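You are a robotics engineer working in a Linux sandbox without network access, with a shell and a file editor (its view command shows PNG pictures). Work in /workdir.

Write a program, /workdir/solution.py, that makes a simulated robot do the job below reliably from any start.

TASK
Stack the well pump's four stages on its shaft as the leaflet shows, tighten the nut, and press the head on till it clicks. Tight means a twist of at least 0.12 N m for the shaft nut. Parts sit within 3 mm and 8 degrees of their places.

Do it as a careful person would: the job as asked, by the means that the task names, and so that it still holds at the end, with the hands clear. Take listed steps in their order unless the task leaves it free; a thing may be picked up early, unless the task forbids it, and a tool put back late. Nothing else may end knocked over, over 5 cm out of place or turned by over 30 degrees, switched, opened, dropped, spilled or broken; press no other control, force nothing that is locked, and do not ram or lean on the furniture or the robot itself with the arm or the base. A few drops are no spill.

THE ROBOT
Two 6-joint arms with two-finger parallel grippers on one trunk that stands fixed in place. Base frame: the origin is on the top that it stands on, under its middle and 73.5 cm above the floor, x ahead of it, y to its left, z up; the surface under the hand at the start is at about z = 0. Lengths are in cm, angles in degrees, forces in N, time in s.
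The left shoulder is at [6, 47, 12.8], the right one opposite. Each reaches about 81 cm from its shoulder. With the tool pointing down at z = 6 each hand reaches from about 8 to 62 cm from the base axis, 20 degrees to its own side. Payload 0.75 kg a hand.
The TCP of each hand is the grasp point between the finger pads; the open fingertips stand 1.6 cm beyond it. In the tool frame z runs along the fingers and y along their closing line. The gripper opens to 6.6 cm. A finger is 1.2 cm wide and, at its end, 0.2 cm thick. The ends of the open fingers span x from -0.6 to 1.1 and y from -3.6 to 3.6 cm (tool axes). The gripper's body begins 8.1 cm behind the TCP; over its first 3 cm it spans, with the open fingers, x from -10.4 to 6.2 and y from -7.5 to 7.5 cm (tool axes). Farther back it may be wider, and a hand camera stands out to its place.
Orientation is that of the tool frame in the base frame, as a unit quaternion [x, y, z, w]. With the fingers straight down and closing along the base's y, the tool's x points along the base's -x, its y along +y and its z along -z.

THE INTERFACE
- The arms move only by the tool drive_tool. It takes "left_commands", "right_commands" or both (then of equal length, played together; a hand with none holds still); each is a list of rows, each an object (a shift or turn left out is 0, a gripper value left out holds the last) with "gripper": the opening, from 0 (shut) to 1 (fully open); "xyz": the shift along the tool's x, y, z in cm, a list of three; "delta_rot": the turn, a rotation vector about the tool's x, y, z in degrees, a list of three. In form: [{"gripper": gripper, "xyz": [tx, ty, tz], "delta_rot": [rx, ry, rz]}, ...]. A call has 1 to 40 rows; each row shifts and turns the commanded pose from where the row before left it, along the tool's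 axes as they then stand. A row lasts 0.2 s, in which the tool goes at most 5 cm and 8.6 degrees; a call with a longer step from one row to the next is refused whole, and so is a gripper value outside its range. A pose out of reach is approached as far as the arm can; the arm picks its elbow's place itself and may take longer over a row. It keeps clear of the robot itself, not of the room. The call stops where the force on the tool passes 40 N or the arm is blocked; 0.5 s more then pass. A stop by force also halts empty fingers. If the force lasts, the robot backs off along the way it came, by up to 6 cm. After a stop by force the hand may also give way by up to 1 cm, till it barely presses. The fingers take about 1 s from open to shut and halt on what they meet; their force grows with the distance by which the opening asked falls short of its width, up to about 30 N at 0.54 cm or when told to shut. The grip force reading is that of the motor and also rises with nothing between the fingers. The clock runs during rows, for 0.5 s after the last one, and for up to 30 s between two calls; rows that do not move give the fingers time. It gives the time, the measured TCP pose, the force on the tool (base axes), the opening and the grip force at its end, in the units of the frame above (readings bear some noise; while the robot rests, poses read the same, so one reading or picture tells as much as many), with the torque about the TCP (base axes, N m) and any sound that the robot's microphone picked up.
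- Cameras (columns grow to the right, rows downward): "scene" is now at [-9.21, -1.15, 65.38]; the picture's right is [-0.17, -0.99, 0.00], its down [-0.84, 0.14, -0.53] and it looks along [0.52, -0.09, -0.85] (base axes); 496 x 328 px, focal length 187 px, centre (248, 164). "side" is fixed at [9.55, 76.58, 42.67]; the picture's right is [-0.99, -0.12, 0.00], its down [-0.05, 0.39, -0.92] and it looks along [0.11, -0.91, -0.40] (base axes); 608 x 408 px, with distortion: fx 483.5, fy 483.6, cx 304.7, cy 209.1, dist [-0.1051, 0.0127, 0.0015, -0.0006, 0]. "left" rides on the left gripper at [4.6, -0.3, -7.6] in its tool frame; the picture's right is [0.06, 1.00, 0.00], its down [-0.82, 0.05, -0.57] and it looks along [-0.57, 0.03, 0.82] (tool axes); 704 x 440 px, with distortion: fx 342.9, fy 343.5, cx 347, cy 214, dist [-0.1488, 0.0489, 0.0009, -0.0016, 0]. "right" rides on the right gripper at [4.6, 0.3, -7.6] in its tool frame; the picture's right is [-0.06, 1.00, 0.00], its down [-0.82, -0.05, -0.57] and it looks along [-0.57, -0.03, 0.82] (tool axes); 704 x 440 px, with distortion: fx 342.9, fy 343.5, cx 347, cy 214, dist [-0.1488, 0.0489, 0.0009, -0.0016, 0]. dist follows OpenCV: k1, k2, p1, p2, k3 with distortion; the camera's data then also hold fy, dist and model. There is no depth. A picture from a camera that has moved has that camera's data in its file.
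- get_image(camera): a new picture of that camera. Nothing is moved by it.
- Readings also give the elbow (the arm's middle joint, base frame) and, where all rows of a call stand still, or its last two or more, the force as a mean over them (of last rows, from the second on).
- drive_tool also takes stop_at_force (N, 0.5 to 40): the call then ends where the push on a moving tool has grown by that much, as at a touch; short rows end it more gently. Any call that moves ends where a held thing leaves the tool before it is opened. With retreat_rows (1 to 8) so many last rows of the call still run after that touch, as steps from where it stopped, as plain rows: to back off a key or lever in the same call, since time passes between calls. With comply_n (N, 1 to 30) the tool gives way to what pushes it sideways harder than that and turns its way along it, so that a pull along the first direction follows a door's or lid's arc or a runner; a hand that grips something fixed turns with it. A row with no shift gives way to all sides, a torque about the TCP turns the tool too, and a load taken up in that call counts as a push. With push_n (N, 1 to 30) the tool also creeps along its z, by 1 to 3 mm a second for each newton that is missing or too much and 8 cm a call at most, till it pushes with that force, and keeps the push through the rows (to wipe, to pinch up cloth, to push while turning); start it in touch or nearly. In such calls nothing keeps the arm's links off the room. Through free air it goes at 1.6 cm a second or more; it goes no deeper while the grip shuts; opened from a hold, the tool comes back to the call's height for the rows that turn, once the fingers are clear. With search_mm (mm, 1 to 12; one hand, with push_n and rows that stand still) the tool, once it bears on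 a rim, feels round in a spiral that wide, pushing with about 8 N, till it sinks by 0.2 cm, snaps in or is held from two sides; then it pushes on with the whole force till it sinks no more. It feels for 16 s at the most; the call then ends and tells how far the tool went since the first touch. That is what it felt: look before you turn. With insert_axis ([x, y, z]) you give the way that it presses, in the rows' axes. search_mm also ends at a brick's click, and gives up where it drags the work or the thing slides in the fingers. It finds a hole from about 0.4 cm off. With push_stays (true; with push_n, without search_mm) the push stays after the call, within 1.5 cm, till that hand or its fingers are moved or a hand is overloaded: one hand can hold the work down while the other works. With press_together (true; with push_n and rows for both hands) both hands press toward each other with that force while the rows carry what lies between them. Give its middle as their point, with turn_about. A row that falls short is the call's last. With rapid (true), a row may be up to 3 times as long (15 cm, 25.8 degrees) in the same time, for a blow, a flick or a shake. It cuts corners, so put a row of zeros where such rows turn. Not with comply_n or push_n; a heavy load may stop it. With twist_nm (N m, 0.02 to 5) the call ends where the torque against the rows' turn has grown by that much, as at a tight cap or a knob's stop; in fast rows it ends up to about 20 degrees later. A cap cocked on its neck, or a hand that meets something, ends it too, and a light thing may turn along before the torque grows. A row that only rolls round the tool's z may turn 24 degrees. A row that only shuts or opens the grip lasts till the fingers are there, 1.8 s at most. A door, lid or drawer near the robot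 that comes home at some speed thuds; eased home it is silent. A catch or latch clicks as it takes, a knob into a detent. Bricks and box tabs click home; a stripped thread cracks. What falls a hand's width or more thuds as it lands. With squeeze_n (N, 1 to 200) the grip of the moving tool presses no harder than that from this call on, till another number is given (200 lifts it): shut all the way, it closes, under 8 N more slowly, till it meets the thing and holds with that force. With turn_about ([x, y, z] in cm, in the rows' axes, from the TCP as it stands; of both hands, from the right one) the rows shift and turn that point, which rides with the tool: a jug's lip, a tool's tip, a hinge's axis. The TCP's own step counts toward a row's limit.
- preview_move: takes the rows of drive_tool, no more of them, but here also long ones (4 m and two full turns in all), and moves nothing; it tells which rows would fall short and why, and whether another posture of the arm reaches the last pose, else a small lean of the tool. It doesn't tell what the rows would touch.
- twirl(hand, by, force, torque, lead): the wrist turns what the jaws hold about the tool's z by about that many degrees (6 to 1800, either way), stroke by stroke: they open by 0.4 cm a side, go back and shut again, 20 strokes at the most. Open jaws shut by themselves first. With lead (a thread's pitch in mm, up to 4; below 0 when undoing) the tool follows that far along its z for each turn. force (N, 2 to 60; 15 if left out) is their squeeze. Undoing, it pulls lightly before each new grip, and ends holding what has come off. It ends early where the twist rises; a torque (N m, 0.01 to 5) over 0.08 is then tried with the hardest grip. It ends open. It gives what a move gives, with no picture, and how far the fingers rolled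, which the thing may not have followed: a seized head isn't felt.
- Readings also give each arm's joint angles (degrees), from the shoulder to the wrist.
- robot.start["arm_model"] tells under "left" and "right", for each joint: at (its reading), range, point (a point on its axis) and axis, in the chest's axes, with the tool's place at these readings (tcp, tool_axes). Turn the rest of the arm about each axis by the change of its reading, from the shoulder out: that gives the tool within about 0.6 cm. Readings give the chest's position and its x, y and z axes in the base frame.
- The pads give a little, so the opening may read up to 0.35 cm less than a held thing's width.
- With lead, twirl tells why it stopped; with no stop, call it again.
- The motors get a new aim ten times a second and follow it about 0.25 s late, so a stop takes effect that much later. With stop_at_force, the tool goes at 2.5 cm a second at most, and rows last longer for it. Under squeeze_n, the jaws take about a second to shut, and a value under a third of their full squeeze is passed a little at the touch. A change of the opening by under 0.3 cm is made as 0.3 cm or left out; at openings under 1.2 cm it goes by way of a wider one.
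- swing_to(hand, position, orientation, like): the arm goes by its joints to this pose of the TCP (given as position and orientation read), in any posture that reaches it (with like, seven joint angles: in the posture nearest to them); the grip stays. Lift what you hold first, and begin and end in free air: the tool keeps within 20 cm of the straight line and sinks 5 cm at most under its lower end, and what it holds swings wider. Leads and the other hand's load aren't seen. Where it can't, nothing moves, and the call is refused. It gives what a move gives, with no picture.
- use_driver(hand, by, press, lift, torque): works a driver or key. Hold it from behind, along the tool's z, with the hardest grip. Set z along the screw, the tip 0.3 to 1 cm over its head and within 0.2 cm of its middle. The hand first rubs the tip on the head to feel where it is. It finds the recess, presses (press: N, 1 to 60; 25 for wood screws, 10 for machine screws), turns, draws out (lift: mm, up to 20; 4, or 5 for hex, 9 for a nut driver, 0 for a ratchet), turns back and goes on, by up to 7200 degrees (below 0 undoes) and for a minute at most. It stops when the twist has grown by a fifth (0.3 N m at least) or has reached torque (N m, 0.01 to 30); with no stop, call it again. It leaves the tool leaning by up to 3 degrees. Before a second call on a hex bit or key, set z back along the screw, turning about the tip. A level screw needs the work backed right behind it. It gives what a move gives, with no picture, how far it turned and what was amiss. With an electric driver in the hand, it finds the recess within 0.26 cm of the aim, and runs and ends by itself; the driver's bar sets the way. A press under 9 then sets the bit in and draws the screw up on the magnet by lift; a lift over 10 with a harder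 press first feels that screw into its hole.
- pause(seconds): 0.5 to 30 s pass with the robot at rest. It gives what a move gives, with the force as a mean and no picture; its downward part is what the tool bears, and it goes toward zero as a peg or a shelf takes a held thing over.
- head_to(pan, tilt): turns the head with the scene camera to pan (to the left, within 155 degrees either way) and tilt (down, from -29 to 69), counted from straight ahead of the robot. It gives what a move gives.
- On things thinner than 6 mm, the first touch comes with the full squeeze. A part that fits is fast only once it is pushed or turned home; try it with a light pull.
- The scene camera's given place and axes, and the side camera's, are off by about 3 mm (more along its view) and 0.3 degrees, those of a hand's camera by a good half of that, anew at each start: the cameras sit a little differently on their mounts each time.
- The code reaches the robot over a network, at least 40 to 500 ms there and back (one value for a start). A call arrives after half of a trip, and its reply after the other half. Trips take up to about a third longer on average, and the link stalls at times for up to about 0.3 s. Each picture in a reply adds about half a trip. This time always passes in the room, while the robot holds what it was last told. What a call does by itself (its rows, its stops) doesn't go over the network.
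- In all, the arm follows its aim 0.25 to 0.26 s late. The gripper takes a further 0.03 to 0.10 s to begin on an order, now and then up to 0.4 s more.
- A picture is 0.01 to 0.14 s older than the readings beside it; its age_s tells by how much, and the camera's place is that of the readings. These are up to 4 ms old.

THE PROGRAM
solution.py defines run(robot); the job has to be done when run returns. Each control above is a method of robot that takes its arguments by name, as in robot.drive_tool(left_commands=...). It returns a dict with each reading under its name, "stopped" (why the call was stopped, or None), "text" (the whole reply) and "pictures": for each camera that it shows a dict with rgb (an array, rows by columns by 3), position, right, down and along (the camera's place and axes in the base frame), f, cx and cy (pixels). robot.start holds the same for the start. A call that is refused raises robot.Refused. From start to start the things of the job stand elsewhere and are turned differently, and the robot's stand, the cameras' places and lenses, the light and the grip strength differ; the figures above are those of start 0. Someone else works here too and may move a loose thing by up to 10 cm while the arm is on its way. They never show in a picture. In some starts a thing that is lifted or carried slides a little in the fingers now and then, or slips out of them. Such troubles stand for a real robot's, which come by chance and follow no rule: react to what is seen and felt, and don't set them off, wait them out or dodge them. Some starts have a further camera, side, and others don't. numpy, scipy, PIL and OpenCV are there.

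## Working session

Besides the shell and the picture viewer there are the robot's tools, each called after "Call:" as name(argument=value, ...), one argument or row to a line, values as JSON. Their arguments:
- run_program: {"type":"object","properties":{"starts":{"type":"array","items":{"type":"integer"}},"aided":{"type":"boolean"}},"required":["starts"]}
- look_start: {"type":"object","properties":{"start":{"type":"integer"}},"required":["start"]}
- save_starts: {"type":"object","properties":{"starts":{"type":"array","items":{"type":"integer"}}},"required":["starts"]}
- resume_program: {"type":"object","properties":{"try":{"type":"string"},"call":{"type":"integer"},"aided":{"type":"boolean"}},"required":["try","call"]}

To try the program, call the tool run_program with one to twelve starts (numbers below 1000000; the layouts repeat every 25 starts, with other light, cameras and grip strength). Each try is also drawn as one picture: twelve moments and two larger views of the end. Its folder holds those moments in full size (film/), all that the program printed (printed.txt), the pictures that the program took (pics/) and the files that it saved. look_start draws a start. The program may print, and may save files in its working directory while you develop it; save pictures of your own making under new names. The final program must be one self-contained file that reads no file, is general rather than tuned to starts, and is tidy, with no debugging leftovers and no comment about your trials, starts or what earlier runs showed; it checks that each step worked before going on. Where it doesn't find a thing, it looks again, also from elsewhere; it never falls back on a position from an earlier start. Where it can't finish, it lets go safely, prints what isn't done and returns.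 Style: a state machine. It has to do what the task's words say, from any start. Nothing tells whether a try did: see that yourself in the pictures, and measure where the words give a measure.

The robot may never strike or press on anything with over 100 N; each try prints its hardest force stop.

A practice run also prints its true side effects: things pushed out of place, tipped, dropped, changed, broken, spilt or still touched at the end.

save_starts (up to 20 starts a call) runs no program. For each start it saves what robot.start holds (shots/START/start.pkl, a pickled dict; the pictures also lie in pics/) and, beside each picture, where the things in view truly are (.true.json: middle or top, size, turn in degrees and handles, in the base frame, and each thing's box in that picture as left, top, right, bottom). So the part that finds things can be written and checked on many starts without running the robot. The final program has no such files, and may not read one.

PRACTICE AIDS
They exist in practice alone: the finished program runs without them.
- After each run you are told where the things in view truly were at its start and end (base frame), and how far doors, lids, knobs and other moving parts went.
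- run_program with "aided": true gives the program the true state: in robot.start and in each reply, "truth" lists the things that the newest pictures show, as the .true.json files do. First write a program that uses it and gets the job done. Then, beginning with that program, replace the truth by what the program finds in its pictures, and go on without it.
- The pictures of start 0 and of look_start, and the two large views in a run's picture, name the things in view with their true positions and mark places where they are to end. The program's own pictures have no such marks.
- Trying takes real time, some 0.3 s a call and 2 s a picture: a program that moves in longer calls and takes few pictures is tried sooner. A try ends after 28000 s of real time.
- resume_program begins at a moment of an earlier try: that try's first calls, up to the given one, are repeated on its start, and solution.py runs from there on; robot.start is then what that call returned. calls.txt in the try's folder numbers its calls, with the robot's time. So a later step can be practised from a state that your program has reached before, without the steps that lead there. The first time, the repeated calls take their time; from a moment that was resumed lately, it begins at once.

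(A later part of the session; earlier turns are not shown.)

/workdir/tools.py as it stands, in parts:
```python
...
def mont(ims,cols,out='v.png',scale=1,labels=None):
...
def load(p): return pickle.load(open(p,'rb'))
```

```bash
cd /workdir && cat src/30_arm.py src/40_pump.py && cat dev/e5.py && cat build.sh tools.py dbg.py tr.py
```

```text
# ---------------------------------------------------------------- arms

UPPER_ARM, FOREARM, HAND = 30.585, 30.0, 19.97
UPPER_ARM_LEAN = 11.227 * DEG
STRETCH = 59.7                  # farthest that the wrist is taken from the shoulder
JAW = 6.6                       # widest opening
TOOL_IN_WRIST = np.array([[0.0, 0, 1], [0, 1, 0], [-1, 0, 0]])
LIMITS = DEG * np.array([[-170, -95, 12, -160, 10, -165], [170, 66, 168, 160, 121, 165]])
SAG = DEG * vec(0, -0.55, -0.4, 0, 0, 0)
# A finger in the tool frame, y counted from its inner face: the two corners of its end,
# a point up its far edge and two points on its outer contour.
FINGER = np.array([[0.757, 0, 1.6], [-0.138, 0, 1.6], [-1.789, 0.458, -2.899],
                   [0.853, 0.276, 1.495], [1.561, 1.753, -2.0]])
CAMERA_IN_TOOL = {"left": Pose(vec(4.65, -0.30, -7.62), rot(DEG * vec(-28.1, -26.42, 83.6))),
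                  "right": Pose(vec(4.61, 0.31, -7.58), rot(DEG * vec(-26.9, -28.5, 90.2)))}
# Expected size of an arm's errors: joint zeros, shift of the arm, shift and turn of its camera.
ERROR_SPREAD = np.r_[DEG * vec(2, 0.5, 0.5, 3, 3, 3), [1.2] * 3, [0.16] * 3, [0.16 * DEG] * 3]


def finger_points(opening, side):
    return (FINGER + vec(0, opening / 2, 0)) * vec(1, side, 1)


class Arm:
    """Kinematics, calibration and motion of one arm.

    Joint vectors are the motors' angles, signed alike for both arms; poses are true poses.
    """

    def __init__(self, robot, side):
        self.robot, self.side = robot, side
        model = robot.start["arm_model"][side]
        self.sign = np.sign(model["axis"][0][2])
        self.shoulder = np.add(model["point"][1], robot.start["chest position"]).round(1)
        self.errors = np.zeros(len(ERROR_SPREAD))
        self.sightings = []
        self.finger_fit = None
        self.read(robot.start)
        self.aim = self.joints.copy()       # where the motors are told to be
        self.lag = SAG.copy()               # by how much the aim has to lead the joints

    # -- kinematics

    def chain(self, q):
        """Elbow, wrist and tool pose of an arm without errors."""
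        base = rot_z(q[0])
        elbow = self.shoulder + base @ rot_y(q[1] + UPPER_ARM_LEAN) @ (UPPER_ARM * UP)
        fore = base @ rot_y(q[1] + q[2] - np.pi / 2)
        wrist = elbow + FOREARM * fore[:, 0]
        R = fore @ rot_x(q[3]) @ rot_y(q[4]) @ rot_x(q[5]) @ TOOL_IN_WRIST
        return elbow, wrist, Pose(wrist + HAND * R[:, 2], R)

    def tool_at(self, q, errors=None):
        errors = self.errors if errors is None else errors
        return self.chain(q + errors[:6])[2].shifted(errors[6:9])

    def camera_mount(self, errors=None):
        return CAMERA_IN_TOOL[self.side].nudged((self.errors if errors is None else errors)[9:])

    def camera_at(self, q, errors=None):
        return self.tool_at(q, errors) * self.camera_mount(errors)

    def solve(self, pose, spare=0.0):
        """Joints that bring the tool to a pose, or None."""
        wrist = pose.p - self.errors[6:9] - HAND * pose.axis - self.shoulder
        reach = np.linalg.norm(wrist)
        if not 8 < reach < STRETCH - spare:
            return None
        lean = np.arctan2(np.hypot(*wrist[:2]), wrist[2])
        inner = np.arccos((reach ** 2 + UPPER_ARM ** 2 - FOREARM ** 2) / (2 * reach * UPPER_ARM))
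        bend = np.arccos((reach ** 2 - UPPER_ARM ** 2 - FOREARM ** 2) / (2 * UPPER_ARM * FOREARM))
        q = [heading_of(wrist), lean - inner - UPPER_ARM_LEAN, bend + UPPER_ARM_LEAN]
        M = (rot_z(q[0]) @ rot_y(q[1] + q[2] - np.pi / 2)).T @ pose.R @ TOOL_IN_WRIST.T
        q += [np.arctan2(M[1, 0], -M[2, 0]), np.arccos(np.clip(M[0, 0], -1, 1)), np.arctan2(M[0, 1], M[0, 2])]
        q = np.array(q) - self.errors[:6]
        return q if np.all((LIMITS[0] < q) & (q < LIMITS[1])) else None

    def bearing(self, point):
        return heading_of(np.subtract(point[:2], self.shoulder[:2]))

    @property
    def tool(self):
        return self.tool_at(self.joints)

    # -- readings

    def read(self, reply):
        """Takes in a reply; the finer pose reading sharpens the rounded joint angles."""
        self.reply = reply
        q = DEG * np.array(reply[self.side + "_joint angles"])[[0, 1, 3, 4, 5, 6]]
        q[[0, 3, 5]] *= self.sign
        told = Pose(np.array(reply[self.side + "_position"], float),
                    Rotation.from_quat(reply[self.side + "_orientation"]).as_matrix())
        scale = np.r_[[0.008] * 3, [0.0007] * 3]
        miss, J = jacobian(lambda z: self.chain(z)[2].offset_from(told) / scale, q)
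        self.joints = q - np.linalg.solve(J.T @ J + np.eye(6) / 0.0006 ** 2, J.T @ miss)
        self.opening = reply[self.side + "_gripper_width"]
        return reply

    def look(self):
        """A picture from the hand's camera with the fingers masked out."""
        reply = self.robot.get_image(camera=self.side)
        if self.side + "_position" in reply:
            self.read(reply)
        view = View(reply["pictures"][self.side], self.camera_at(self.joints))
        view.joints, view.opening = self.joints.copy(), self.opening
        if self.finger_fit:
            self.mask_fingers(view)
        return view

    def mask_fingers(self, view):
        height, width = view.open.shape
        for side in (-1, 1):
            near, far, up, tip, back = finger_points(view.opening, side)
            contour = np.r_[np.linspace(back, tip, 6), [near], np.linspace(far, far + 1.4 * (up - far), 8)]
            pixels = view.pixels(self.camera_mount().inverse(contour))
            rim = width * (0.5 + side)
            shape = np.r_[[[rim, pixels[0, 1]]], pixels, [[pixels[-1, 0], height], [rim, height]]].round()
            cv2.fillPoly(view.open, [shape.astype(np.int32)], 0)
            cv2.polylines(view.open, [shape.astype(np.int32)], True, 0, 7)
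        if view.opening < 4.5:
            view.open[int(0.8 * height):] = 0

    # -- calibration

    def find_fingers(self, view):
        """Measures where the camera sits on the hand from the edges of the fingers."""
        edges = []
        for side in (-1, 1):
            near, far, up, tip, back = finger_points(view.opening, side)
            for a, b, count in ((near, far, 12), (far, up, 20), (tip, back, 16)):
                edges.append(line(a + 0.15 * unit(b - a), b - 0.1 * unit(b - a), count))
        edges, mount = np.concatenate(edges), CAMERA_IN_TOOL[self.side]
        steps = np.linspace(-0.5, 0.5, 11)
        shifts = np.stack(np.meshgrid(steps, steps, steps), -1).reshape(-1, 3)
        best = shifts[np.argmax(view.match(mount.inverse(edges - shifts[:, None, None]), 2.5, 0.1))]
        fit = view.fit(lambda x: mount.nudged(x).inverse(edges), np.r_[best, 0, 0, 0], ERROR_SPREAD[9:],
                       (6, 4, 3, 2, 2), faint=0.03)
        if fit.support > 0.7:
            self.finger_fit = fit
            self.errors[9:] = fit.x
            view.pose = self.camera_at(view.joints)
            self.mask_fingers(view)

    def learn(self, view, camera, information):
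        """Adds a measured camera pose and fits the arm's errors to all measured so far."""
        own_error = np.diag(np.r_[[0.025] * 3, [0.04 * DEG] * 3] ** 2)
        weight = np.linalg.inv(np.linalg.inv(information + 1e-4 * np.eye(6)) + own_error)
        self.sightings = self.sightings[:10] + self.sightings[10:][-9:] + [(view.joints, camera, weight)]
        for _ in range(3):
            H, b = np.diag(ERROR_SPREAD ** -2), -self.errors / ERROR_SPREAD ** 2
            H[9:, 9:] += self.finger_fit.information
            b[9:] += self.finger_fit.information @ (self.finger_fit.x - self.errors[9:])
            terms = [(*jacobian(lambda e: self.camera_at(q, e).offset_from(seen), self.errors), w)
                     for q, seen, w in self.sightings]
            step = np.zeros(len(b))
            for limit in (1e9, 100, 30):
                trust = [1 / (1 + (m + J @ step) @ w @ (m + J @ step) / limit) for m, J, w in terms]
                step = np.linalg.solve(H + sum(t * J.T @ w @ J for t, (m, J, w) in zip(trust, terms)),
                                       b - sum(t * J.T @ w @ m for t, (m, J, w) in zip(trust, terms)))
            self.errors = self.errors + step
            if np.abs(step / ERROR_SPREAD).max() < 0.2:
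                break

    # -- motion

    def drive(self, aims, jaws=None, **options):
        """Plays joint aims, one a row.  `jaws` is one opening in cm, or one for each row."""
        jaws = jaws if np.ndim(jaws) else [jaws] * len(aims)
        for first in range(0, len(aims), 40):
            rows, last = [], self.chain(self.aim)[2]
            for aim, opening in zip(aims[first:first + 40], jaws[first:first + 40]):
                pose = self.chain(aim)[2]
                step = last.inverse * pose
                rows.append({"xyz": step.p.round(5).tolist(),
                             "delta_rot": (rot_vector(step.R) / DEG).round(5).tolist()})
                if opening is not None:
                    rows[-1]["gripper"] = float(np.clip(opening / JAW, 0, 1))
                last = pose
            self.read(self.robot.drive_tool(**{self.side + "_commands": rows}, **options))
            self.aim = aim.copy()
            if self.reply["stopped"]:
                self.rest()
                raise Trouble(f"the {self.side} arm was stopped: {self.reply['stopped']}")
        return self.reply

    def rest(self):
        """Sets the aim to where the arm is, so that both sides agree on it again."""
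        aim = self.joints + SAG
        pose = self.chain(aim)[2]
        try:
            self.read(self.robot.swing_to(hand=self.side, position=pose.p.tolist(),
                                          orientation=Rotation.from_matrix(pose.R).as_quat().tolist()))
            self.aim = aim
        except self.robot.Refused:
            self.aim = self.joints.copy()
        self.lag = SAG.copy()

    def rows_along(self, aims, pace):
        """Row-sized steps through joint aims, easing in and out; pace 1 is the fastest."""
        fine = np.concatenate([np.linspace(a, b, 9)[1:] for a, b in zip([self.aim] + aims, aims)])
        fine = np.r_[[self.aim], fine]
        poses = [self.chain(q)[2] for q in fine]
        moves = np.array([b.offset_from(a) for a, b in zip(poses, poses[1:])])
        cost = np.max([np.linalg.norm(moves[:, :3], axis=1) / 4.2, np.linalg.norm(moves[:, 3:], axis=1) / (7.6 * DEG),
                       np.abs(np.diff(fine, axis=0)).max(1) / (11 * DEG)], 0) / pace
        along = np.r_[0, np.cumsum(cost + 1e-9)]
        speeds = np.ones(int(along[-1]) + 1)
        if along[-1] > 1:
            speeds = np.r_[0.4, speeds, 0.5, 0.15]
        marks = np.cumsum(speeds) / speeds.sum() * along[-1]
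        return list(np.stack([np.interp(marks, along, column) for column in fine.T], 1))

    def travel(self, path, pace=1.0, jaws=None, still=1):
        """Moves through joint waypoints."""
        self.lag = SAG.copy()
        rows = self.rows_along([q + self.lag for q in path], pace)
        return self.drive(rows + [rows[-1]] * still, jaws)

    def glide(self, pose, pace=0.3, jaws=None, still=0):
        """Moves straight to a pose, leading the joints as in the last move."""
        start = self.tool_at(self.aim - self.lag)
        move = pose.offset_from(start)
        count = int(np.linalg.norm(move[:3]) / 1.5 + np.linalg.norm(move[3:]) / (6 * DEG)) + 1
        path = [self.solve(start.nudged(move * (k + 1) / count), spare=-0.6) for k in range(count)]
        if any(q is None for q in path):
            raise Trouble(f"a pose is out of the {self.side} arm's reach")
        rows = self.rows_along([q + self.lag for q in path], pace)
        return self.drive(rows + [rows[-1]] * still, jaws)

    def trim(self):
        """Learns the lead that the joints need in free air, to cancel it in the next move."""
        self.lag = np.clip(self.aim - self.joints, -2.5 * DEG, 2.5 * DEG)

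    def set_jaws(self, opening, still=0, **options):
        return self.drive([self.aim] * (1 + still), opening, **options)


# ---------------------------------------------------------------- the pump and the bench

TRAY_TOP = 1.2
PLATE, PLATE_TOP = vec(5.5, 7.0), 2.09          # half sizes
BOLT, BOLT_TOP = vec(4.3, 5.8), 2.52
BARREL, BASE_SHOULDER = 3.0, 4.99               # radius of the stack and where it begins
HEX_TOP, SHAFT_TOP = 16.2, 18.0
CORNERS = np.array([[1, 1], [-1, 1], [-1, -1], [1, -1]])


def slab_outline(half, low, high, eye, count):
    """Contour of a flat box: of each side the lower edge if the eye faces it, else the upper."""
    sides = []
    for a, b in zip(CORNERS, np.roll(CORNERS, -1, 0)):
        out = (a + b) / 2
        z = low if out @ eye[:2] > np.abs(out) @ half else high
        a, b = np.r_[a * half, z], np.r_[b * half, z]
        sides.append(line(0.96 * a + 0.04 * b, 0.04 * a + 0.96 * b, count))
    return np.concatenate(sides)


class Pump:
    """The pump's base: the landmark that ties both arms to one frame."""

    def __init__(self, pose):
        self.pose = pose
        self.shoulder = BASE_SHOULDER       # height of the barrel's rim so far

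    def at(self, z):
        return self.pose.p + z * UP

    def outline(self, camera, with_tip=False):
        eye = self.pose.inverse(camera.p)
        away = heading_of(-eye)
        edges = np.concatenate([slab_outline(PLATE, TRAY_TOP, PLATE_TOP, eye, 20)]
                               + [arc(0.37, BOLT_TOP, 8, away, 4.4, BOLT * c) for c in CORNERS])
        edges = edges[~behind_cylinder(edges[:, 0], eye, BARREL + 0.3, 0, self.shoulder + 1.8)]
        edges = np.r_[edges, arc(BARREL, self.shoulder, 32, away, 3.8)]
        edges = edges[~behind_cylinder(edges[:, 0], eye, 0.9, 0, SHAFT_TOP + 0.3)]
        if with_tip:
            edges = np.r_[edges, self.tip_outline(eye)]
        return self.pose(edges)

    @staticmethod
    def tip_outline(eye):
        return np.r_[arc(0.31, SHAFT_TOP, 14, heading_of(-eye), 2.4), flanks(0.39, SHAFT_TOP - 1.2, SHAFT_TOP - 0.15, eye)]

    def sight(self, arm, view, doubt):
        """Measures the camera's pose against the pump, looking `doubt` radians round the expected one."""
        camera, x = view.pose, np.zeros(6)
        edges = self.outline(camera)
        if view.shows(view.project(edges[:, 0])).sum() < 50:
            return False
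        if doubt > 0.5 * DEG:
            steps, rolls = np.arange(-doubt, doubt, 0.5 * DEG), np.linspace(-doubt, doubt, 5) * 0.7
            turns = np.stack(np.meshgrid(steps, steps, rolls), -1).reshape(-1, 3)
            local = camera.inverse(edges[::2])
            scores = view.match(np.einsum("pkj,nji->npki", local, Rotation.from_rotvec(turns).as_matrix()), 2.5, 0.04)
            x[3:] = camera.R @ turns[np.argmax(scores)]
        spread = np.r_[[doubt * 12] * 3, [doubt] * 3]
        fit = view.fit(lambda z: camera.nudged(z).inverse(edges), x, spread,
                       (7, 5, 4, 3, 2, 2, 1.5) if doubt > 0.5 * DEG else (3, 2, 2, 1.5))
        view.fit_of_pump = fit
        if fit.support < 0.6 or fit.seen < 50:
            return False
        view.pose = camera.nudged(fit.x)
        anchored = np.linalg.solve(fit.information + 1e-4 * np.eye(6), fit.x / spread ** 2)
        arm.learn(view, camera.nudged(fit.x + anchored), fit.information)
        return True


@dataclass
class Bench:
    """The tray that the pump is bolted to, and the leaflet that leans back behind it."""
    tray: Pose
    half: np.ndarray

    def inside(self, point):
        """How far a point lies within the tray's edges; negative if off the tray."""
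        return float(np.min(self.half - np.abs(self.tray.inverse(point)[:2])))

    def floor(self, point):
        return TRAY_TOP if self.inside(point) > 0 else 0.0


def find_bench(view):
    """The tray and the pump in a scene picture, or None."""
    cell, xs, ys = 0.25, np.arange(8, 64, 0.25), np.arange(-75, 75, 0.25)
    grid = np.stack([*np.meshgrid(xs, ys), np.full((len(ys), len(xs)), TRAY_TOP)], -1)
    top = view.sample(view.rgb, view.project(grid)).astype(np.float32)
    red, blue = top[..., 0], top[..., 2]
    wood = cv2.morphologyEx(((red > 1.35 * blue) & (red > 60)).astype(np.uint8), cv2.MORPH_OPEN, np.ones((13, 13)))
    count, labels, stats, _ = cv2.connectedComponentsWithStats(wood)
    if count < 2:
        return None
    wood = labels == 1 + np.argmax(stats[1:, cv2.CC_STAT_AREA])
    box = cv2.boxPoints(cv2.minAreaRect(grid[wood][:, :2].astype(np.float32))).astype(float)
    yaw = wrap(heading_of(box[1] - box[0]), np.pi / 2)
    tray = Pose(np.r_[box.mean(0), 0], rot_z(yaw))
    bench = Bench(tray, np.abs(tray.inverse(np.c_[box, np.zeros(4)])[0, :2]))
    on_tray = np.all(np.abs(tray.inverse(grid)[..., :2]) < bench.half - 1, -1)
    dark = (on_tray & (red < 1.15 * blue) & (red < 0.5 * np.median(red[wood]))).astype(np.float32)
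    share = cv2.blur(dark, tuple((2 * PLATE / cell).astype(int)))
    if share.max() < 0.4 or bench.half.prod() < 300:
        return None
    guess = Pose(grid.reshape(-1, 3)[np.argmax(share)] * vec(1, 1, 0), tray.R)
    edges = slab_outline(PLATE, TRAY_TOP, PLATE_TOP, guess.inverse(view.pose.p), 16)
    steps = np.arange(-3.5, 3.6, 0.25)
    shifts = np.stack(np.meshgrid(steps, steps, [0]), -1).reshape(-1, 3)
    guess = guess.shifted(shifts[np.argmax(view.match(view.pose.inverse(guess(edges) + shifts[:, None, None]), 1, 0.1))])

    def placed(x):
        return guess.nudged(vec(x[0], x[1], 0, 0, 0, x[2]))
    fit = view.fit(lambda x: view.pose.inverse(placed(x)(edges)), np.zeros(3), (1, 1, 0.1), (2, 1.5, 1.5))
    return (bench, Pump(placed(fit.x))) if fit.support > 0.6 else None



import pickle, time
LOG=[]
def viewpoint(arm,target,heading,tilt,height,look=15*DEG,aside=0.0):
    R=hand_axes(heading,tilt)
    ray=R@vec(-np.sin(look),np.tan(aside),np.cos(look))
    off=R@arm.camera_mount().p
    cam=target-ray*(height+off[2]-target[2])/-ray[2]
    return Pose(cam-off,R)
def goto_view(arm,target,dh,tilt,height,look,aside=0):
    for t in np.arange(tilt,55,5):
        q=arm.solve(viewpoint(arm,target,arm.bearing(target)+dh*DEG,t*DEG,height,look*DEG,aside*DEG),1.0)
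        if q is not None:
            arm.travel([q],still=2); return t
def note(arm,view,name):
    LOG.append(dict(name=name,side=arm.side,joints=view.joints,opening=view.opening,errors=arm.errors.copy(),aim=arm.aim.copy(),
        pic=dict(rgb=view.rgb,f=view.focal[0],fy=view.focal[1],cx=view.centre[0],cy=view.centre[1],dist=view.lens,position=view.pose.p,right=view.pose.R[:,0],down=view.pose.R[:,1],along=view.pose.R[:,2]),
        truth=arm.reply.get('truth')))
def park_q(arm):
    out=np.sign(arm.shoulder[1])*10*DEG
    return arm.solve(Pose(arm.shoulder*vec(1,1,0)+rot_z(out)@vec(24,0,25),hand_axes(out,0)))
def run(robot):
    arms=[Arm(robot,'right'),Arm(robot,'left')]
    for A in arms:
        t=A.tool; h=A.bearing(t.p)
        up=None
        for back in (0,2,4,6,8):
            up=A.solve(Pose(t.p*vec(1,1,0)+rot_z(h)@vec(-back,0,max(t.p[2],25)),t.R))
            if up is not None: break
        A.travel([up,park_q(A)]); print(A.side,'parked',((A.joints-park_q(A))/DEG).round(2),A.reply['t'])
        A.rest(); print(' rest',((A.joints-park_q(A))/DEG).round(2),A.reply['t'])
    r=robot.head_to(pan=0,tilt=55); print(list(r.get('pictures',{})))
    pic=robot.get_image(camera='scene')['pictures']['scene']
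    bench,pump=find_bench(View(pic)); print(pump.pose.p,bench.tray.p,bench.half)
    for A in arms:
        for k,(dh,tilt,height,look,aside) in enumerate([(0,15,25,18,0),(45,10,24,12,8),(-45,10,24,12,-8),(-30,35,23,15,10),(30,35,23,15,-10),(0,0,22,22,0)]):
            t=goto_view(A,pump.at(4),dh,tilt,height,look,aside)
            if t is None: print('unreachable'); continue
            v=A.look()
            if not A.finger_fit: A.find_fingers(v)
            ok=pump.sight(A,v,(7,4,3,2,1.5,1)[k]*DEG); f=v.fit_of_pump
            print(A.side,t,ok,'sup %.2f seen %d'%(f.support,f.seen),f.x[:3].round(2),(f.x[3:]/DEG).round(2),'lag',((A.aim-A.joints)/DEG).round(2),A.reply['t'])
            note(A,v,'cal')
        print((A.errors[:6]/DEG).round(2),A.errors[6:12].round(2),(A.errors[12:]/DEG).round(2))
        sg=np.sign(A.shoulder[1])
        for x,y in [(47,8),(24,8),(22,22),(45,22),(47,35),(24,35)]:
            target=pump.pose(vec(x-35.2,sg*y,1.2))
            t=goto_view(A,target,0,-10,23,20)
            v=A.look(); note(A,v,'survey'); print('survey',x,y,t,A.tool.p.round(1))
        A.travel([park_q(A)])
    A=arms[1]
    if 'side' in robot.start['pictures']:
        for yaw,jaw,tilt in [(0,6.6,-15),(-90,6.6,0),(-90,1.6,0),(-45,1.6,0),(0,1.6,0),(90,1.6,0),(-135,1.6,0)]:
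            q=A.solve(Pose(vec(27,40,18),hand_axes(yaw*DEG,0)))
            A.travel([q],jaws=jaw,still=4)
            LOG.append(dict(name='side',tool=(A.tool.p,A.tool.R),opening=A.opening,pic=robot.get_image(camera='side')['pictures']['side']))
        B=arms[0]
        B.travel([B.solve(Pose(vec(27,-6,22),hand_axes(90*DEG,50*DEG)))],still=2)
        for yaw,jaw in [(0,1.6),(-45,1.6),(-90,1.6),(-90,6.6),(45,6.6),(90,6.6)]:
            q=A.solve(Pose(vec(27,18,22),hand_axes(yaw*DEG,0)))
            A.travel([q],jaws=jaw,still=4)
            v=B.look(); note(B,v,'other'); LOG[-1].update(tool=(A.tool.p,A.tool.R),opening=A.opening)
    pickle.dump((LOG,pump.pose.p,pump.pose.R,bench.tray.p,bench.half,pic),open('log.pkl','wb'))
#!/bin/bash
cd /workdir; cat src/*.py "$@" > solution.py; python3 -c "import ast;ast.parse(open('solution.py').read())"; wc -l solution.py
import cv2,numpy as np,pickle
def mont(ims,cols,out='v.png',scale=1,labels=None):
    h=max(i.shape[0] for i in ims); w=max(i.shape[1] for i in ims)
    rows=(len(ims)+cols-1)//cols
    H,W=int(h*scale),int(w*scale)
    M=np.zeros((rows*H,cols*W,3),np.uint8)
    for k,i in enumerate(ims):
        if i.ndim==2: i=np.dstack([i]*3)
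        i=np.clip(i,0,255).astype(np.uint8)
        j=cv2.resize(i,(int(i.shape[1]*scale),int(i.shape[0]*scale)),interpolation=cv2.INTER_CUBIC if scale>1 else cv2.INTER_AREA)
        if labels: cv2.putText(j,str(labels[k]),(3,14),0,0.5,(255,255,0),1)
        M[k//cols*H:k//cols*H+j.shape[0],k%cols*W:k%cols*W+j.shape[1]]=j
    cv2.imwrite('/workdir/'+out,M[...,::-1])
def load(p): return pickle.load(open(p,'rb'))
import cv2,numpy as np
def overlay(view,pts,scale=3,box=None,color=(255,0,0),im=None,pad=25):
    uv=view.project(pts) if pts.shape[-1]==3 else pts
    uv=uv.reshape(-1,2)
    H,W=view.rgb.shape[:2]
    if box is None:
        lo=np.clip(uv.min(0)-pad,0,[W-10,H-10]).astype(int); hi=np.clip(uv.max(0)+pad,10,[W,H]).astype(int); box=(*lo,*hi)
    if im is None: im=cv2.resize(view.rgb[box[1]:box[3],box[0]:box[2]],None,fx=scale,fy=scale,interpolation=cv2.INTER_CUBIC)
    for p in (uv-box[:2]+.5)*scale-.5:
        if np.all(np.abs(p)<1e4): cv2.circle(im,(int(p[0]*16),int(p[1]*16)),16,color,-1,cv2.LINE_AA,4)
    return im
def crop(view,p,half,scale):
    c=view.project(np.array([p]))[0].round().astype(int)
    big=cv2.copyMakeBorder(view.rgb,400,400,400,400,0)
    c=np.clip(c,-400+half,[view.rgb.shape[1]+400-half,view.rgb.shape[0]+400-half])
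    box=(c[0]-half,c[1]-half,c[0]+half,c[1]+half)
    return cv2.resize(big[box[1]+400:box[3]+400,box[0]+400:box[2]+400],None,fx=scale,fy=scale,interpolation=cv2.INTER_CUBIC),box
import json,glob,sys
def truth(s):
    T={}
    for f in glob.glob(f'/workdir/shots/{s}/pics/*.true.json'):
        for t in json.load(open(f))['things']:
            T[(t['name'],tuple(t['centre']))]=t
    return sorted(T.values(),key=lambda t:t['name'])
if __name__=='__main__':
    for s in sys.argv[1:]:
        print(s)
        for t in truth(s): print({k:v for k,v in t.items() if k!='box'})
```

View /workdir/start0/pics/000_side.png

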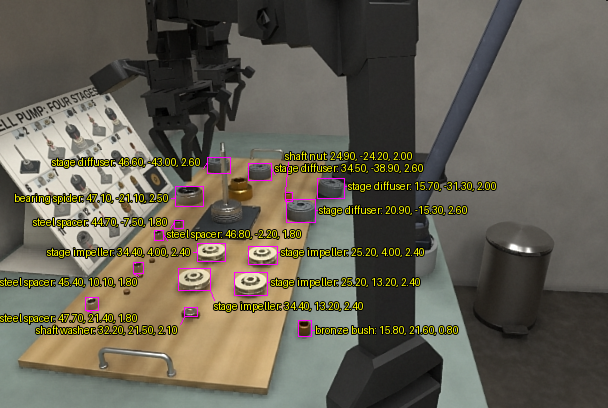

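```bash
cd /workdir && python3 tr.py 0 | cut -c1-260; python3 - <<'E'
import pickle,numpy as np
from tools import *
L,p,R,tp,half,pic=load('runs/007_start0/log.pkl')
print(p,R,tp,half)
S=[l for l in L if l['name']=='survey']
mont([l['pic']['rgb'] for l in S[:12:2]],3,scale=0.75)
for t in L[7]['truth']: print(t)
E
ls runs runs/007_start0; cat runs/007_start0/printed.txt
```

```text
0
{'name': 'bearing spider', 'centre': [47.1, -21.1, 2.5], 'size': [6.0, 6.0, 2.6], 'yaw': -9.0, 'tilt': 0, 'foot_top_z': [1.2, 3.8]}
{'name': 'bronze bush', 'centre': [15.8, 21.6, 0.8], 'size': [1.8, 1.8, 1.6], 'yaw': -61.0, 'tilt': 0, 'foot_top_z': [0.0, 1.6]}
{'name': 'shaft nut', 'centre': [24.9, -24.2, 2.0], 'size': [1.5, 1.7, 1.6], 'yaw': -24.0, 'tilt': 0, 'foot_top_z': [1.2, 2.8]}
{'name': 'shaft washer', 'centre': [32.2, 21.5, 2.1], 'size': [1.8, 1.8, 0.2], 'yaw': -90.0, 'tilt': 0, 'foot_top_z': [2.0, 2.2]}
{'name': 'stage diffuser', 'centre': [15.7, -31.3, 2.0], 'size': [6.0, 6.0, 2.8], 'yaw': 87.0, 'tilt': 12, 'foot_top_z': [0.0, 4.0]}
{'name': 'stage diffuser', 'centre': [20.9, -15.3, 2.6], 'size': [6.0, 6.0, 2.8], 'yaw': -47.0, 'tilt': 0, 'foot_top_z': [1.2, 4.0]}
{'name': 'stage diffuser', 'centre': [34.5, -38.9, 2.6], 'size': [6.0, 6.0, 2.8], 'yaw': -98.0, 'tilt': 0, 'foot_top_z': [1.2, 4.0]}
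{'name': 'stage diffuser', 'centre': [46.6, -43.0, 2.6], 'size': [6.0, 6.0, 2.8], 'yaw': 53.0, 'tilt': 0, 'foot_top_z': [1.2, 4.0]}
{'name': 'stage impeller', 'centre': [25.2, 4.0, 2.4], 'size': [5.0, 5.0, 1.2], 'yaw': -90.0, 'tilt': 0, 'foot_top_z': [1.8, 3.0]}
{'name': 'stage impeller', 'centre': [25.2, 13.2, 2.4], 'size': [5.0, 5.0, 1.2], 'yaw': -78.0, 'tilt': 0, 'foot_top_z': [1.8, 3.0]}
{'name': 'stage impeller', 'centre': [34.4, 4.0, 2.4], 'size': [5.0, 5.0, 1.2], 'yaw': -66.0, 'tilt': 0, 'foot_top_z': [1.8, 3.0]}
{'name': 'stage impeller', 'centre': [34.4, 13.2, 2.4], 'size': [5.0, 5.0, 1.2], 'yaw': -54.0, 'tilt': 0, 'foot_top_z': [1.8, 3.0]}
{'name': 'steel spacer', 'centre': [46.8, -2.2, 1.8], 'size': [1.6, 1.6, 1.2], 'yaw': -55.0, 'tilt': 0, 'foot_top_z': [1.2, 2.4]}
{'name': 'steel spacer', 'centre': [45.4, 10.1, 1.8], 'size': [1.6, 1.6, 1.2], 'yaw': -84.0, 'tilt': 0, 'foot_top_z': [1.2, 2.4]}
{'name': 'steel spacer', 'centre': [44.7, -7.5, 1.8], 'size': [1.6, 1.6, 1.2], 'yaw': 57.0, 'tilt': 0, 'foot_top_z': [1.2, 2.4]}
{'name': 'steel spacer', 'centre': [47.7, 21.4, 1.8], 'size': [1.6, 1.6, 1.2], 'yaw': 51.0, 'tilt': 0, 'foot_top_z': [1.2, 2.4]}
[ 35.67574759 -10.09622637   0.        ] [[ 0.99999122  0.00418974  0.        ]
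 [-0.00418974  0.99999122  0.        ]
 [ 0.          0.          1.        ]] [ 35.56063795 -10.1127739    0.        ] [16.95749603 44.13830215]
{'name': 'stage impeller', 'centre': [25.2, 4.0, 2.4], 'size': [5.0, 5.0, 1.2], 'yaw': -90.0, 'tilt': 0, 'foot_top_z': [1.8, 3.0]}
{'name': 'steel spacer', 'centre': [46.8, -2.2, 1.8], 'size': [1.6, 1.6, 1.2], 'yaw': -55.0, 'tilt': 0, 'foot_top_z': [1.2, 2.4]}
{'name': 'stage diffuser', 'centre': [15.7, -31.3, 2.0], 'size': [6.0, 6.0, 2.8], 'yaw': 87.0, 'tilt': 12, 'foot_top_z': [0.0, 4.0]}
{'name': 'stage impeller', 'centre': [25.2, 13.2, 2.4], 'size': [5.0, 5.0, 1.2], 'yaw': -78.0, 'tilt': 0, 'foot_top_z': [1.8, 3.0]}
{'name': 'steel spacer', 'centre': [45.4, 10.1, 1.8], 'size': [1.6, 1.6, 1.2], 'yaw': -84.0, 'tilt': 0, 'foot_top_z': [1.2, 2.4]}
{'name': 'stage diffuser', 'centre': [20.9, -15.3, 2.6], 'size': [6.0, 6.0, 2.8], 'yaw': -47.0, 'tilt': 0, 'foot_top_z': [1.2, 4.0]}
{'name': 'stage impeller', 'centre': [34.4, 4.0, 2.4], 'size': [5.0, 5.0, 1.2], 'yaw': -66.0, 'tilt': 0, 'foot_top_z': [1.8, 3.0]}
{'name': 'steel spacer', 'centre': [44.7, -7.5, 1.8], 'size': [1.6, 1.6, 1.2], 'yaw': 57.0, 'tilt': 0, 'foot_top_z': [1.2, 2.4]}
{'name': 'stage diffuser', 'centre': [34.5, -38.9, 2.6], 'size': [6.0, 6.0, 2.8], 'yaw': -98.0, 'tilt': 0, 'foot_top_z': [1.2, 4.0]}
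{'name': 'stage impeller', 'centre': [34.4, 13.2, 2.4], 'size': [5.0, 5.0, 1.2], 'yaw': -54.0, 'tilt': 0, 'foot_top_z': [1.8, 3.0]}
{'name': 'steel spacer', 'centre': [47.7, 21.4, 1.8], 'size': [1.6, 1.6, 1.2], 'yaw': 51.0, 'tilt': 0, 'foot_top_z': [1.2, 2.4]}
{'name': 'stage diffuser', 'centre': [46.6, -43.0, 2.6], 'size': [6.0, 6.0, 2.8], 'yaw': 53.0, 'tilt': 0, 'foot_top_z': [1.2, 4.0]}
{'name': 'bronze bush', 'centre': [15.8, 21.6, 0.8], 'size': [1.8, 1.8, 1.6], 'yaw': -61.0, 'tilt': 0, 'foot_top_z': [0.0, 1.6]}
{'name': 'bearing spider', 'centre': [47.1, -21.1, 2.5], 'size': [6.0, 6.0, 2.6], 'yaw': -9.0, 'tilt': 0, 'foot_top_z': [1.2, 3.8]}
{'name': 'shaft washer', 'centre': [32.2, 21.5, 2.1], 'size': [1.8, 1.8, 0.2], 'yaw': -90.0, 'tilt': 0, 'foot_top_z': [2.0, 2.2]}
{'name': 'shaft nut', 'centre': [24.9, -24.2, 2.0], 'size': [1.5, 1.7, 1.6], 'yaw': -24.0, 'tilt': 0, 'foot_top_z': [1.2, 2.8]}
runs:
003_start0
004_start0
005_start1
005_start4
005_start6
006_start0
007_start0
008_start0
008_start1
008_start4

runs/007_start0:
calls.txt
film
film.png
log.pkl
pics
printed.txt
solution.py
right parked [-0.41 -0.64  0.07  0.98  0.04 -0.21] 3.8
 rest [-0.4  -0.64  0.08  0.99  0.04 -0.21] 4.6
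left parked [ 0.02  0.14 -0.28 -0.71 -0.24 -0.22] 8.0
 rest [ 0.01  0.12 -0.25 -0.72 -0.26 -0.22] 8.8
[]
[ 35.67574759 -10.09622637   0.        ] [ 35.56063795 -10.1127739    0.        ] [16.95749603 44.13830215]
right 15 True sup 0.96 seen 120 [ 0.58 -0.08 -0.13] [-0.59  0.32 -1.42] lag [ 0.12  0.05 -1.31  0.04 -0.09 -0.08] 13.6
right 10 True sup 0.82 seen 84 [-0.26  0.06 -0.66] [ 0.52  0.12 -0.24] lag [-0.18 -0.33 -0.84  0.2   0.06 -0.45] 17.0
right 10 True sup 0.93 seen 106 [0.68 0.04 0.37] [-0.51  0.31 -0.  ] lag [ 0.24 -0.65 -0.36 -0.18 -0.05  0.47] 21.2
right 35 True sup 0.94 seen 115 [ 0.27 -0.11  0.01] [0.08 0.26 0.  ] lag [ 0.3  -0.61 -0.13 -0.54 -0.34  0.47] 24.2
right 35 True sup 0.96 seen 112 [-0.08  0.03  0.1 ] [-0.07  0.01 -0.28] lag [ 0.   -0.36 -0.61  0.29 -0.03 -0.1 ] 28.7
right 0 True sup 0.98 seen 124 [ 0.   -0.01 -0.01] [ 0.09 -0.02 -0.03] lag [ 0.21 -0.06 -0.88 -0.21  0.15  0.35] 31.9
[ 0.09 -0.1   0.1  -0.67  0.7   1.58] [ 0.69  0.08 -0.22 -0.09  0.01  0.03] [-0.03 -0.25  0.13]
survey 47 8 -5 [ 44.2 -20.7  23.1]
survey 24 8 -10 [ 23.8 -19.9  22.7]
survey 22 22 -10 [ 21.2 -33.6  23. ]
survey 45 22 -10 [ 43.2 -33.1  23. ]
survey 47 35 -10 [ 45.4 -45.5  22.4]
survey 24 35 -10 [ 22.2 -45.6  23.1]
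left 15 True sup 0.94 seen 124 [ 1.21  0.75 -0.1 ] [2.55 2.43 0.71] lag [-0.05 -0.06 -1.53  0.02  0.38  0.05] 54.9
left 40 True sup 0.89 seen 126 [0.14 0.33 0.19] [-0.21  0.39 -0.03] lag [-0.15 -0.11 -1.    0.56  0.24 -0.04] 58.5
left 40 True sup 0.66 seen 97 [ 0.26 -0.23 -0.35] [-0.02  0.42 -0.75] lag [ 0.28 -0.14 -1.26 -0.63  0.24 -0.01] 63.3
left 35 True sup 0.89 seen 114 [-0.08  0.01 -0.06] [-0.19 -0.08  0.21] lag [-0.43 -1.56 -0.44  0.29 -0.01 -0.9 ] 66.1
left 35 True sup 0.85 seen 113 [-0.07  0.06 -0.13] [-0.05 -0.01  0.03] lag [-0.09 -1.26 -0.51  0.39 -0.05 -0.2 ] 69.9
left 10 True sup 0.96 seen 122 [-0.03  0.01 -0.02] [ 0.01 -0.08  0.05] lag [ 0.35 -0.74 -0.15 -0.14 -0.24  0.55] 72.9
[ 0.45  0.02 -0.09 -0.97  3.75 -0.5 ] [ 1.61 -0.08 -0.19 -0.03 -0.2   0.36] [-0.15  0.02  0.06]
survey 47 8 10 [41.2  6.  21.8]
survey 24 8 -5 [23.7  1.6 22.1]
survey 22 22 -10 [22.  13.6 22.5]
survey 45 22 -5 [42.5 14.9 23. ]
survey 47 35 -10 [46.1 25.9 22.1]
survey 24 35 -10 [23.9 26.5 22.8]
```

View /workdir/v.png

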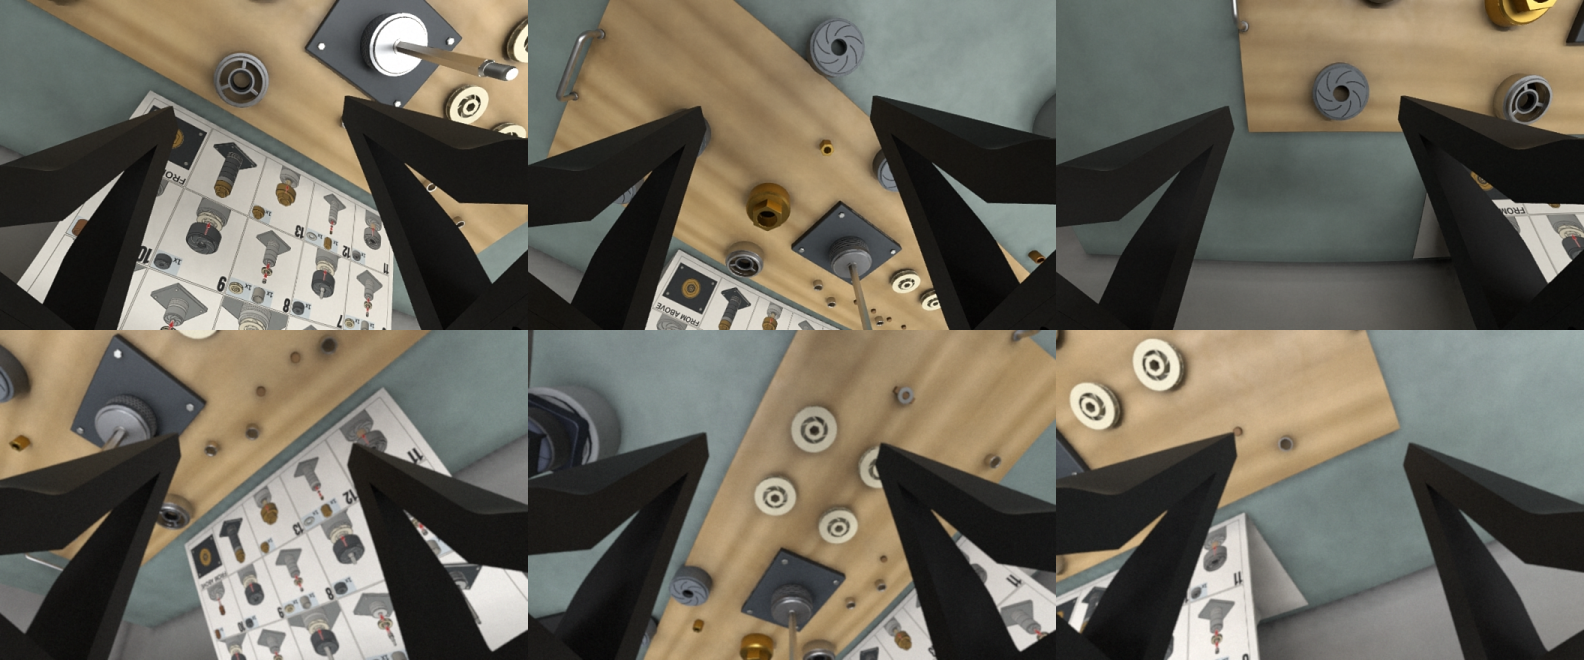

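```bash
cd /workdir && python3 - <<'E'
from tools import *
L=load('runs/004_start0/log.pkl')
print(type(L),len(L))
try:
    for l in L[:60]: print({k:(v if not hasattr(v,'shape') and not isinstance(v,(dict,list)) else type(v).__name__) for k,v in l.items()})
except Exception as e: print(e, type(L[0]))
E
cat g4.py | head -60; ls runs/004_start0/pics | wc -l
```

```text
<class 'list'> 33
{'name': 'shaft', 'side': 'right', 'r': 'dict', 'pic': 'dict'}
{'name': 'shaft', 'side': 'right', 'r': 'dict', 'pic': 'dict'}
{'name': 'shaft', 'side': 'right', 'r': 'dict', 'pic': 'dict'}
{'name': 'shaft', 'side': 'right', 'r': 'dict', 'pic': 'dict'}
{'name': 'shaft', 'side': 'right', 'r': 'dict', 'pic': 'dict'}
{'name': 'shaft', 'side': 'right', 'r': 'dict', 'pic': 'dict'}
{'name': 'shaft', 'side': 'right', 'r': 'dict', 'pic': 'dict'}
{'name': 'shaft', 'side': 'right', 'r': 'dict', 'pic': 'dict'}
{'name': 'shaft', 'side': 'right', 'r': 'dict', 'pic': 'dict'}
{'name': 'head', 'side': 'right', 'r': 'dict', 'pic': 'dict'}
{'name': 'head', 'side': 'right', 'r': 'dict', 'pic': 'dict'}
{'name': 'spider', 'side': 'right', 'r': 'dict', 'pic': 'dict'}
{'name': 'spider', 'side': 'right', 'r': 'dict', 'pic': 'dict'}
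{'name': 'diff', 'side': 'right', 'r': 'dict', 'pic': 'dict'}
{'name': 'diff', 'side': 'right', 'r': 'dict', 'pic': 'dict'}
{'name': 'nut', 'side': 'right', 'r': 'dict', 'pic': 'dict'}
{'name': 'nut', 'side': 'right', 'r': 'dict', 'pic': 'dict'}
{'name': 'diffT', 'side': 'right', 'r': 'dict', 'pic': 'dict'}
{'name': 'diffT', 'side': 'right', 'r': 'dict', 'pic': 'dict'}
{'name': 'imp', 'side': 'left', 'r': 'dict', 'pic': 'dict'}
{'name': 'imp', 'side': 'left', 'r': 'dict', 'pic': 'dict'}
{'name': 'washer', 'side': 'left', 'r': 'dict', 'pic': 'dict'}
{'name': 'washer', 'side': 'left', 'r': 'dict', 'pic': 'dict'}
{'name': 'spacer', 'side': 'left', 'r': 'dict', 'pic': 'dict'}
{'name': 'spacer', 'side': 'left', 'r': 'dict', 'pic': 'dict'}
{'name': 'bush', 'side': 'left', 'r': 'dict', 'pic': 'dict'}
{'name': 'bush', 'side': 'left', 'r': 'dict', 'pic': 'dict'}
{'name': 'grip', 'side': 'left', 'r': 'dict', 'pic': 'dict'}
{'name': 'grip', 'side': 'left', 'r': 'dict', 'pic': 'dict'}
{'name': 'grip', 'side': 'left', 'r': 'dict', 'pic': 'dict'}
{'name': 'grip', 'side': 'left', 'r': 'dict', 'pic': 'dict'}
{'name': 'grip', 'side': 'left', 'r': 'dict', 'pic': 'dict'}
{'name': 'grip', 'side': 'left', 'r': 'dict', 'pic': 'dict'}
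import pickle
exec(open('solution.py').read())
from tools import *; from dbg import *
LOG,pp,pR,tp,half,pic=load('runs/007_start0/log.pkl')
P=Pose(pp,pR)
ims=[]
S=[l for l in LOG if l['name']=='survey']
for k,(x0,x1,y0,y1),z in ((9,(0,20,8,36),1.2),(7,(0,20,8,36),1.2),(8,(-14,6,20,48),1.2),(11,(-14,6,20,48),1.2),(2,(-10,10,-56,-28),1.2),(5,(-10,10,-56,-28),1.2)):
    v=View(S[k]['pic'])
    xs,ys=np.arange(x0,x1,0.033),np.arange(y0,y1,0.033)
    G=np.stack([*np.meshgrid(xs,ys),np.full((len(ys),len(xs)),z)],-1)
    im=v.sample(v.rgb,v.project(P(G))).copy()
    for x in range(x0,x1,2):
        cv2.putText(im,str(x),(int((x-x0)/0.033),12),0,0.4,(255,255,0),1)
        for y in range(y0,y1,2): cv2.circle(im,(int((x-x0)/0.033),int((y-y0)/0.033)),1,(255,0,0),-1)
    for y in range(y0,y1,2): cv2.putText(im,str(y),(2,int((y-y0)/0.033)),0,0.4,(255,255,0),1)
    ims.append(im); print(P.inverse(v.pose.p).round(1))
mont(ims,3)
74
```

```bash
cd /workdir && python3 - <<'E'
from tools import *
L=load('runs/004_start0/log.pkl')
ims=[];lab=[]
for l in L[9:27]:
    ims.append(l['pic']['rgb'][20:300,190:510]); lab.append(l['name'])
mont(ims,6,scale=1,labels=lab)
E
```

```text
(no output)
```

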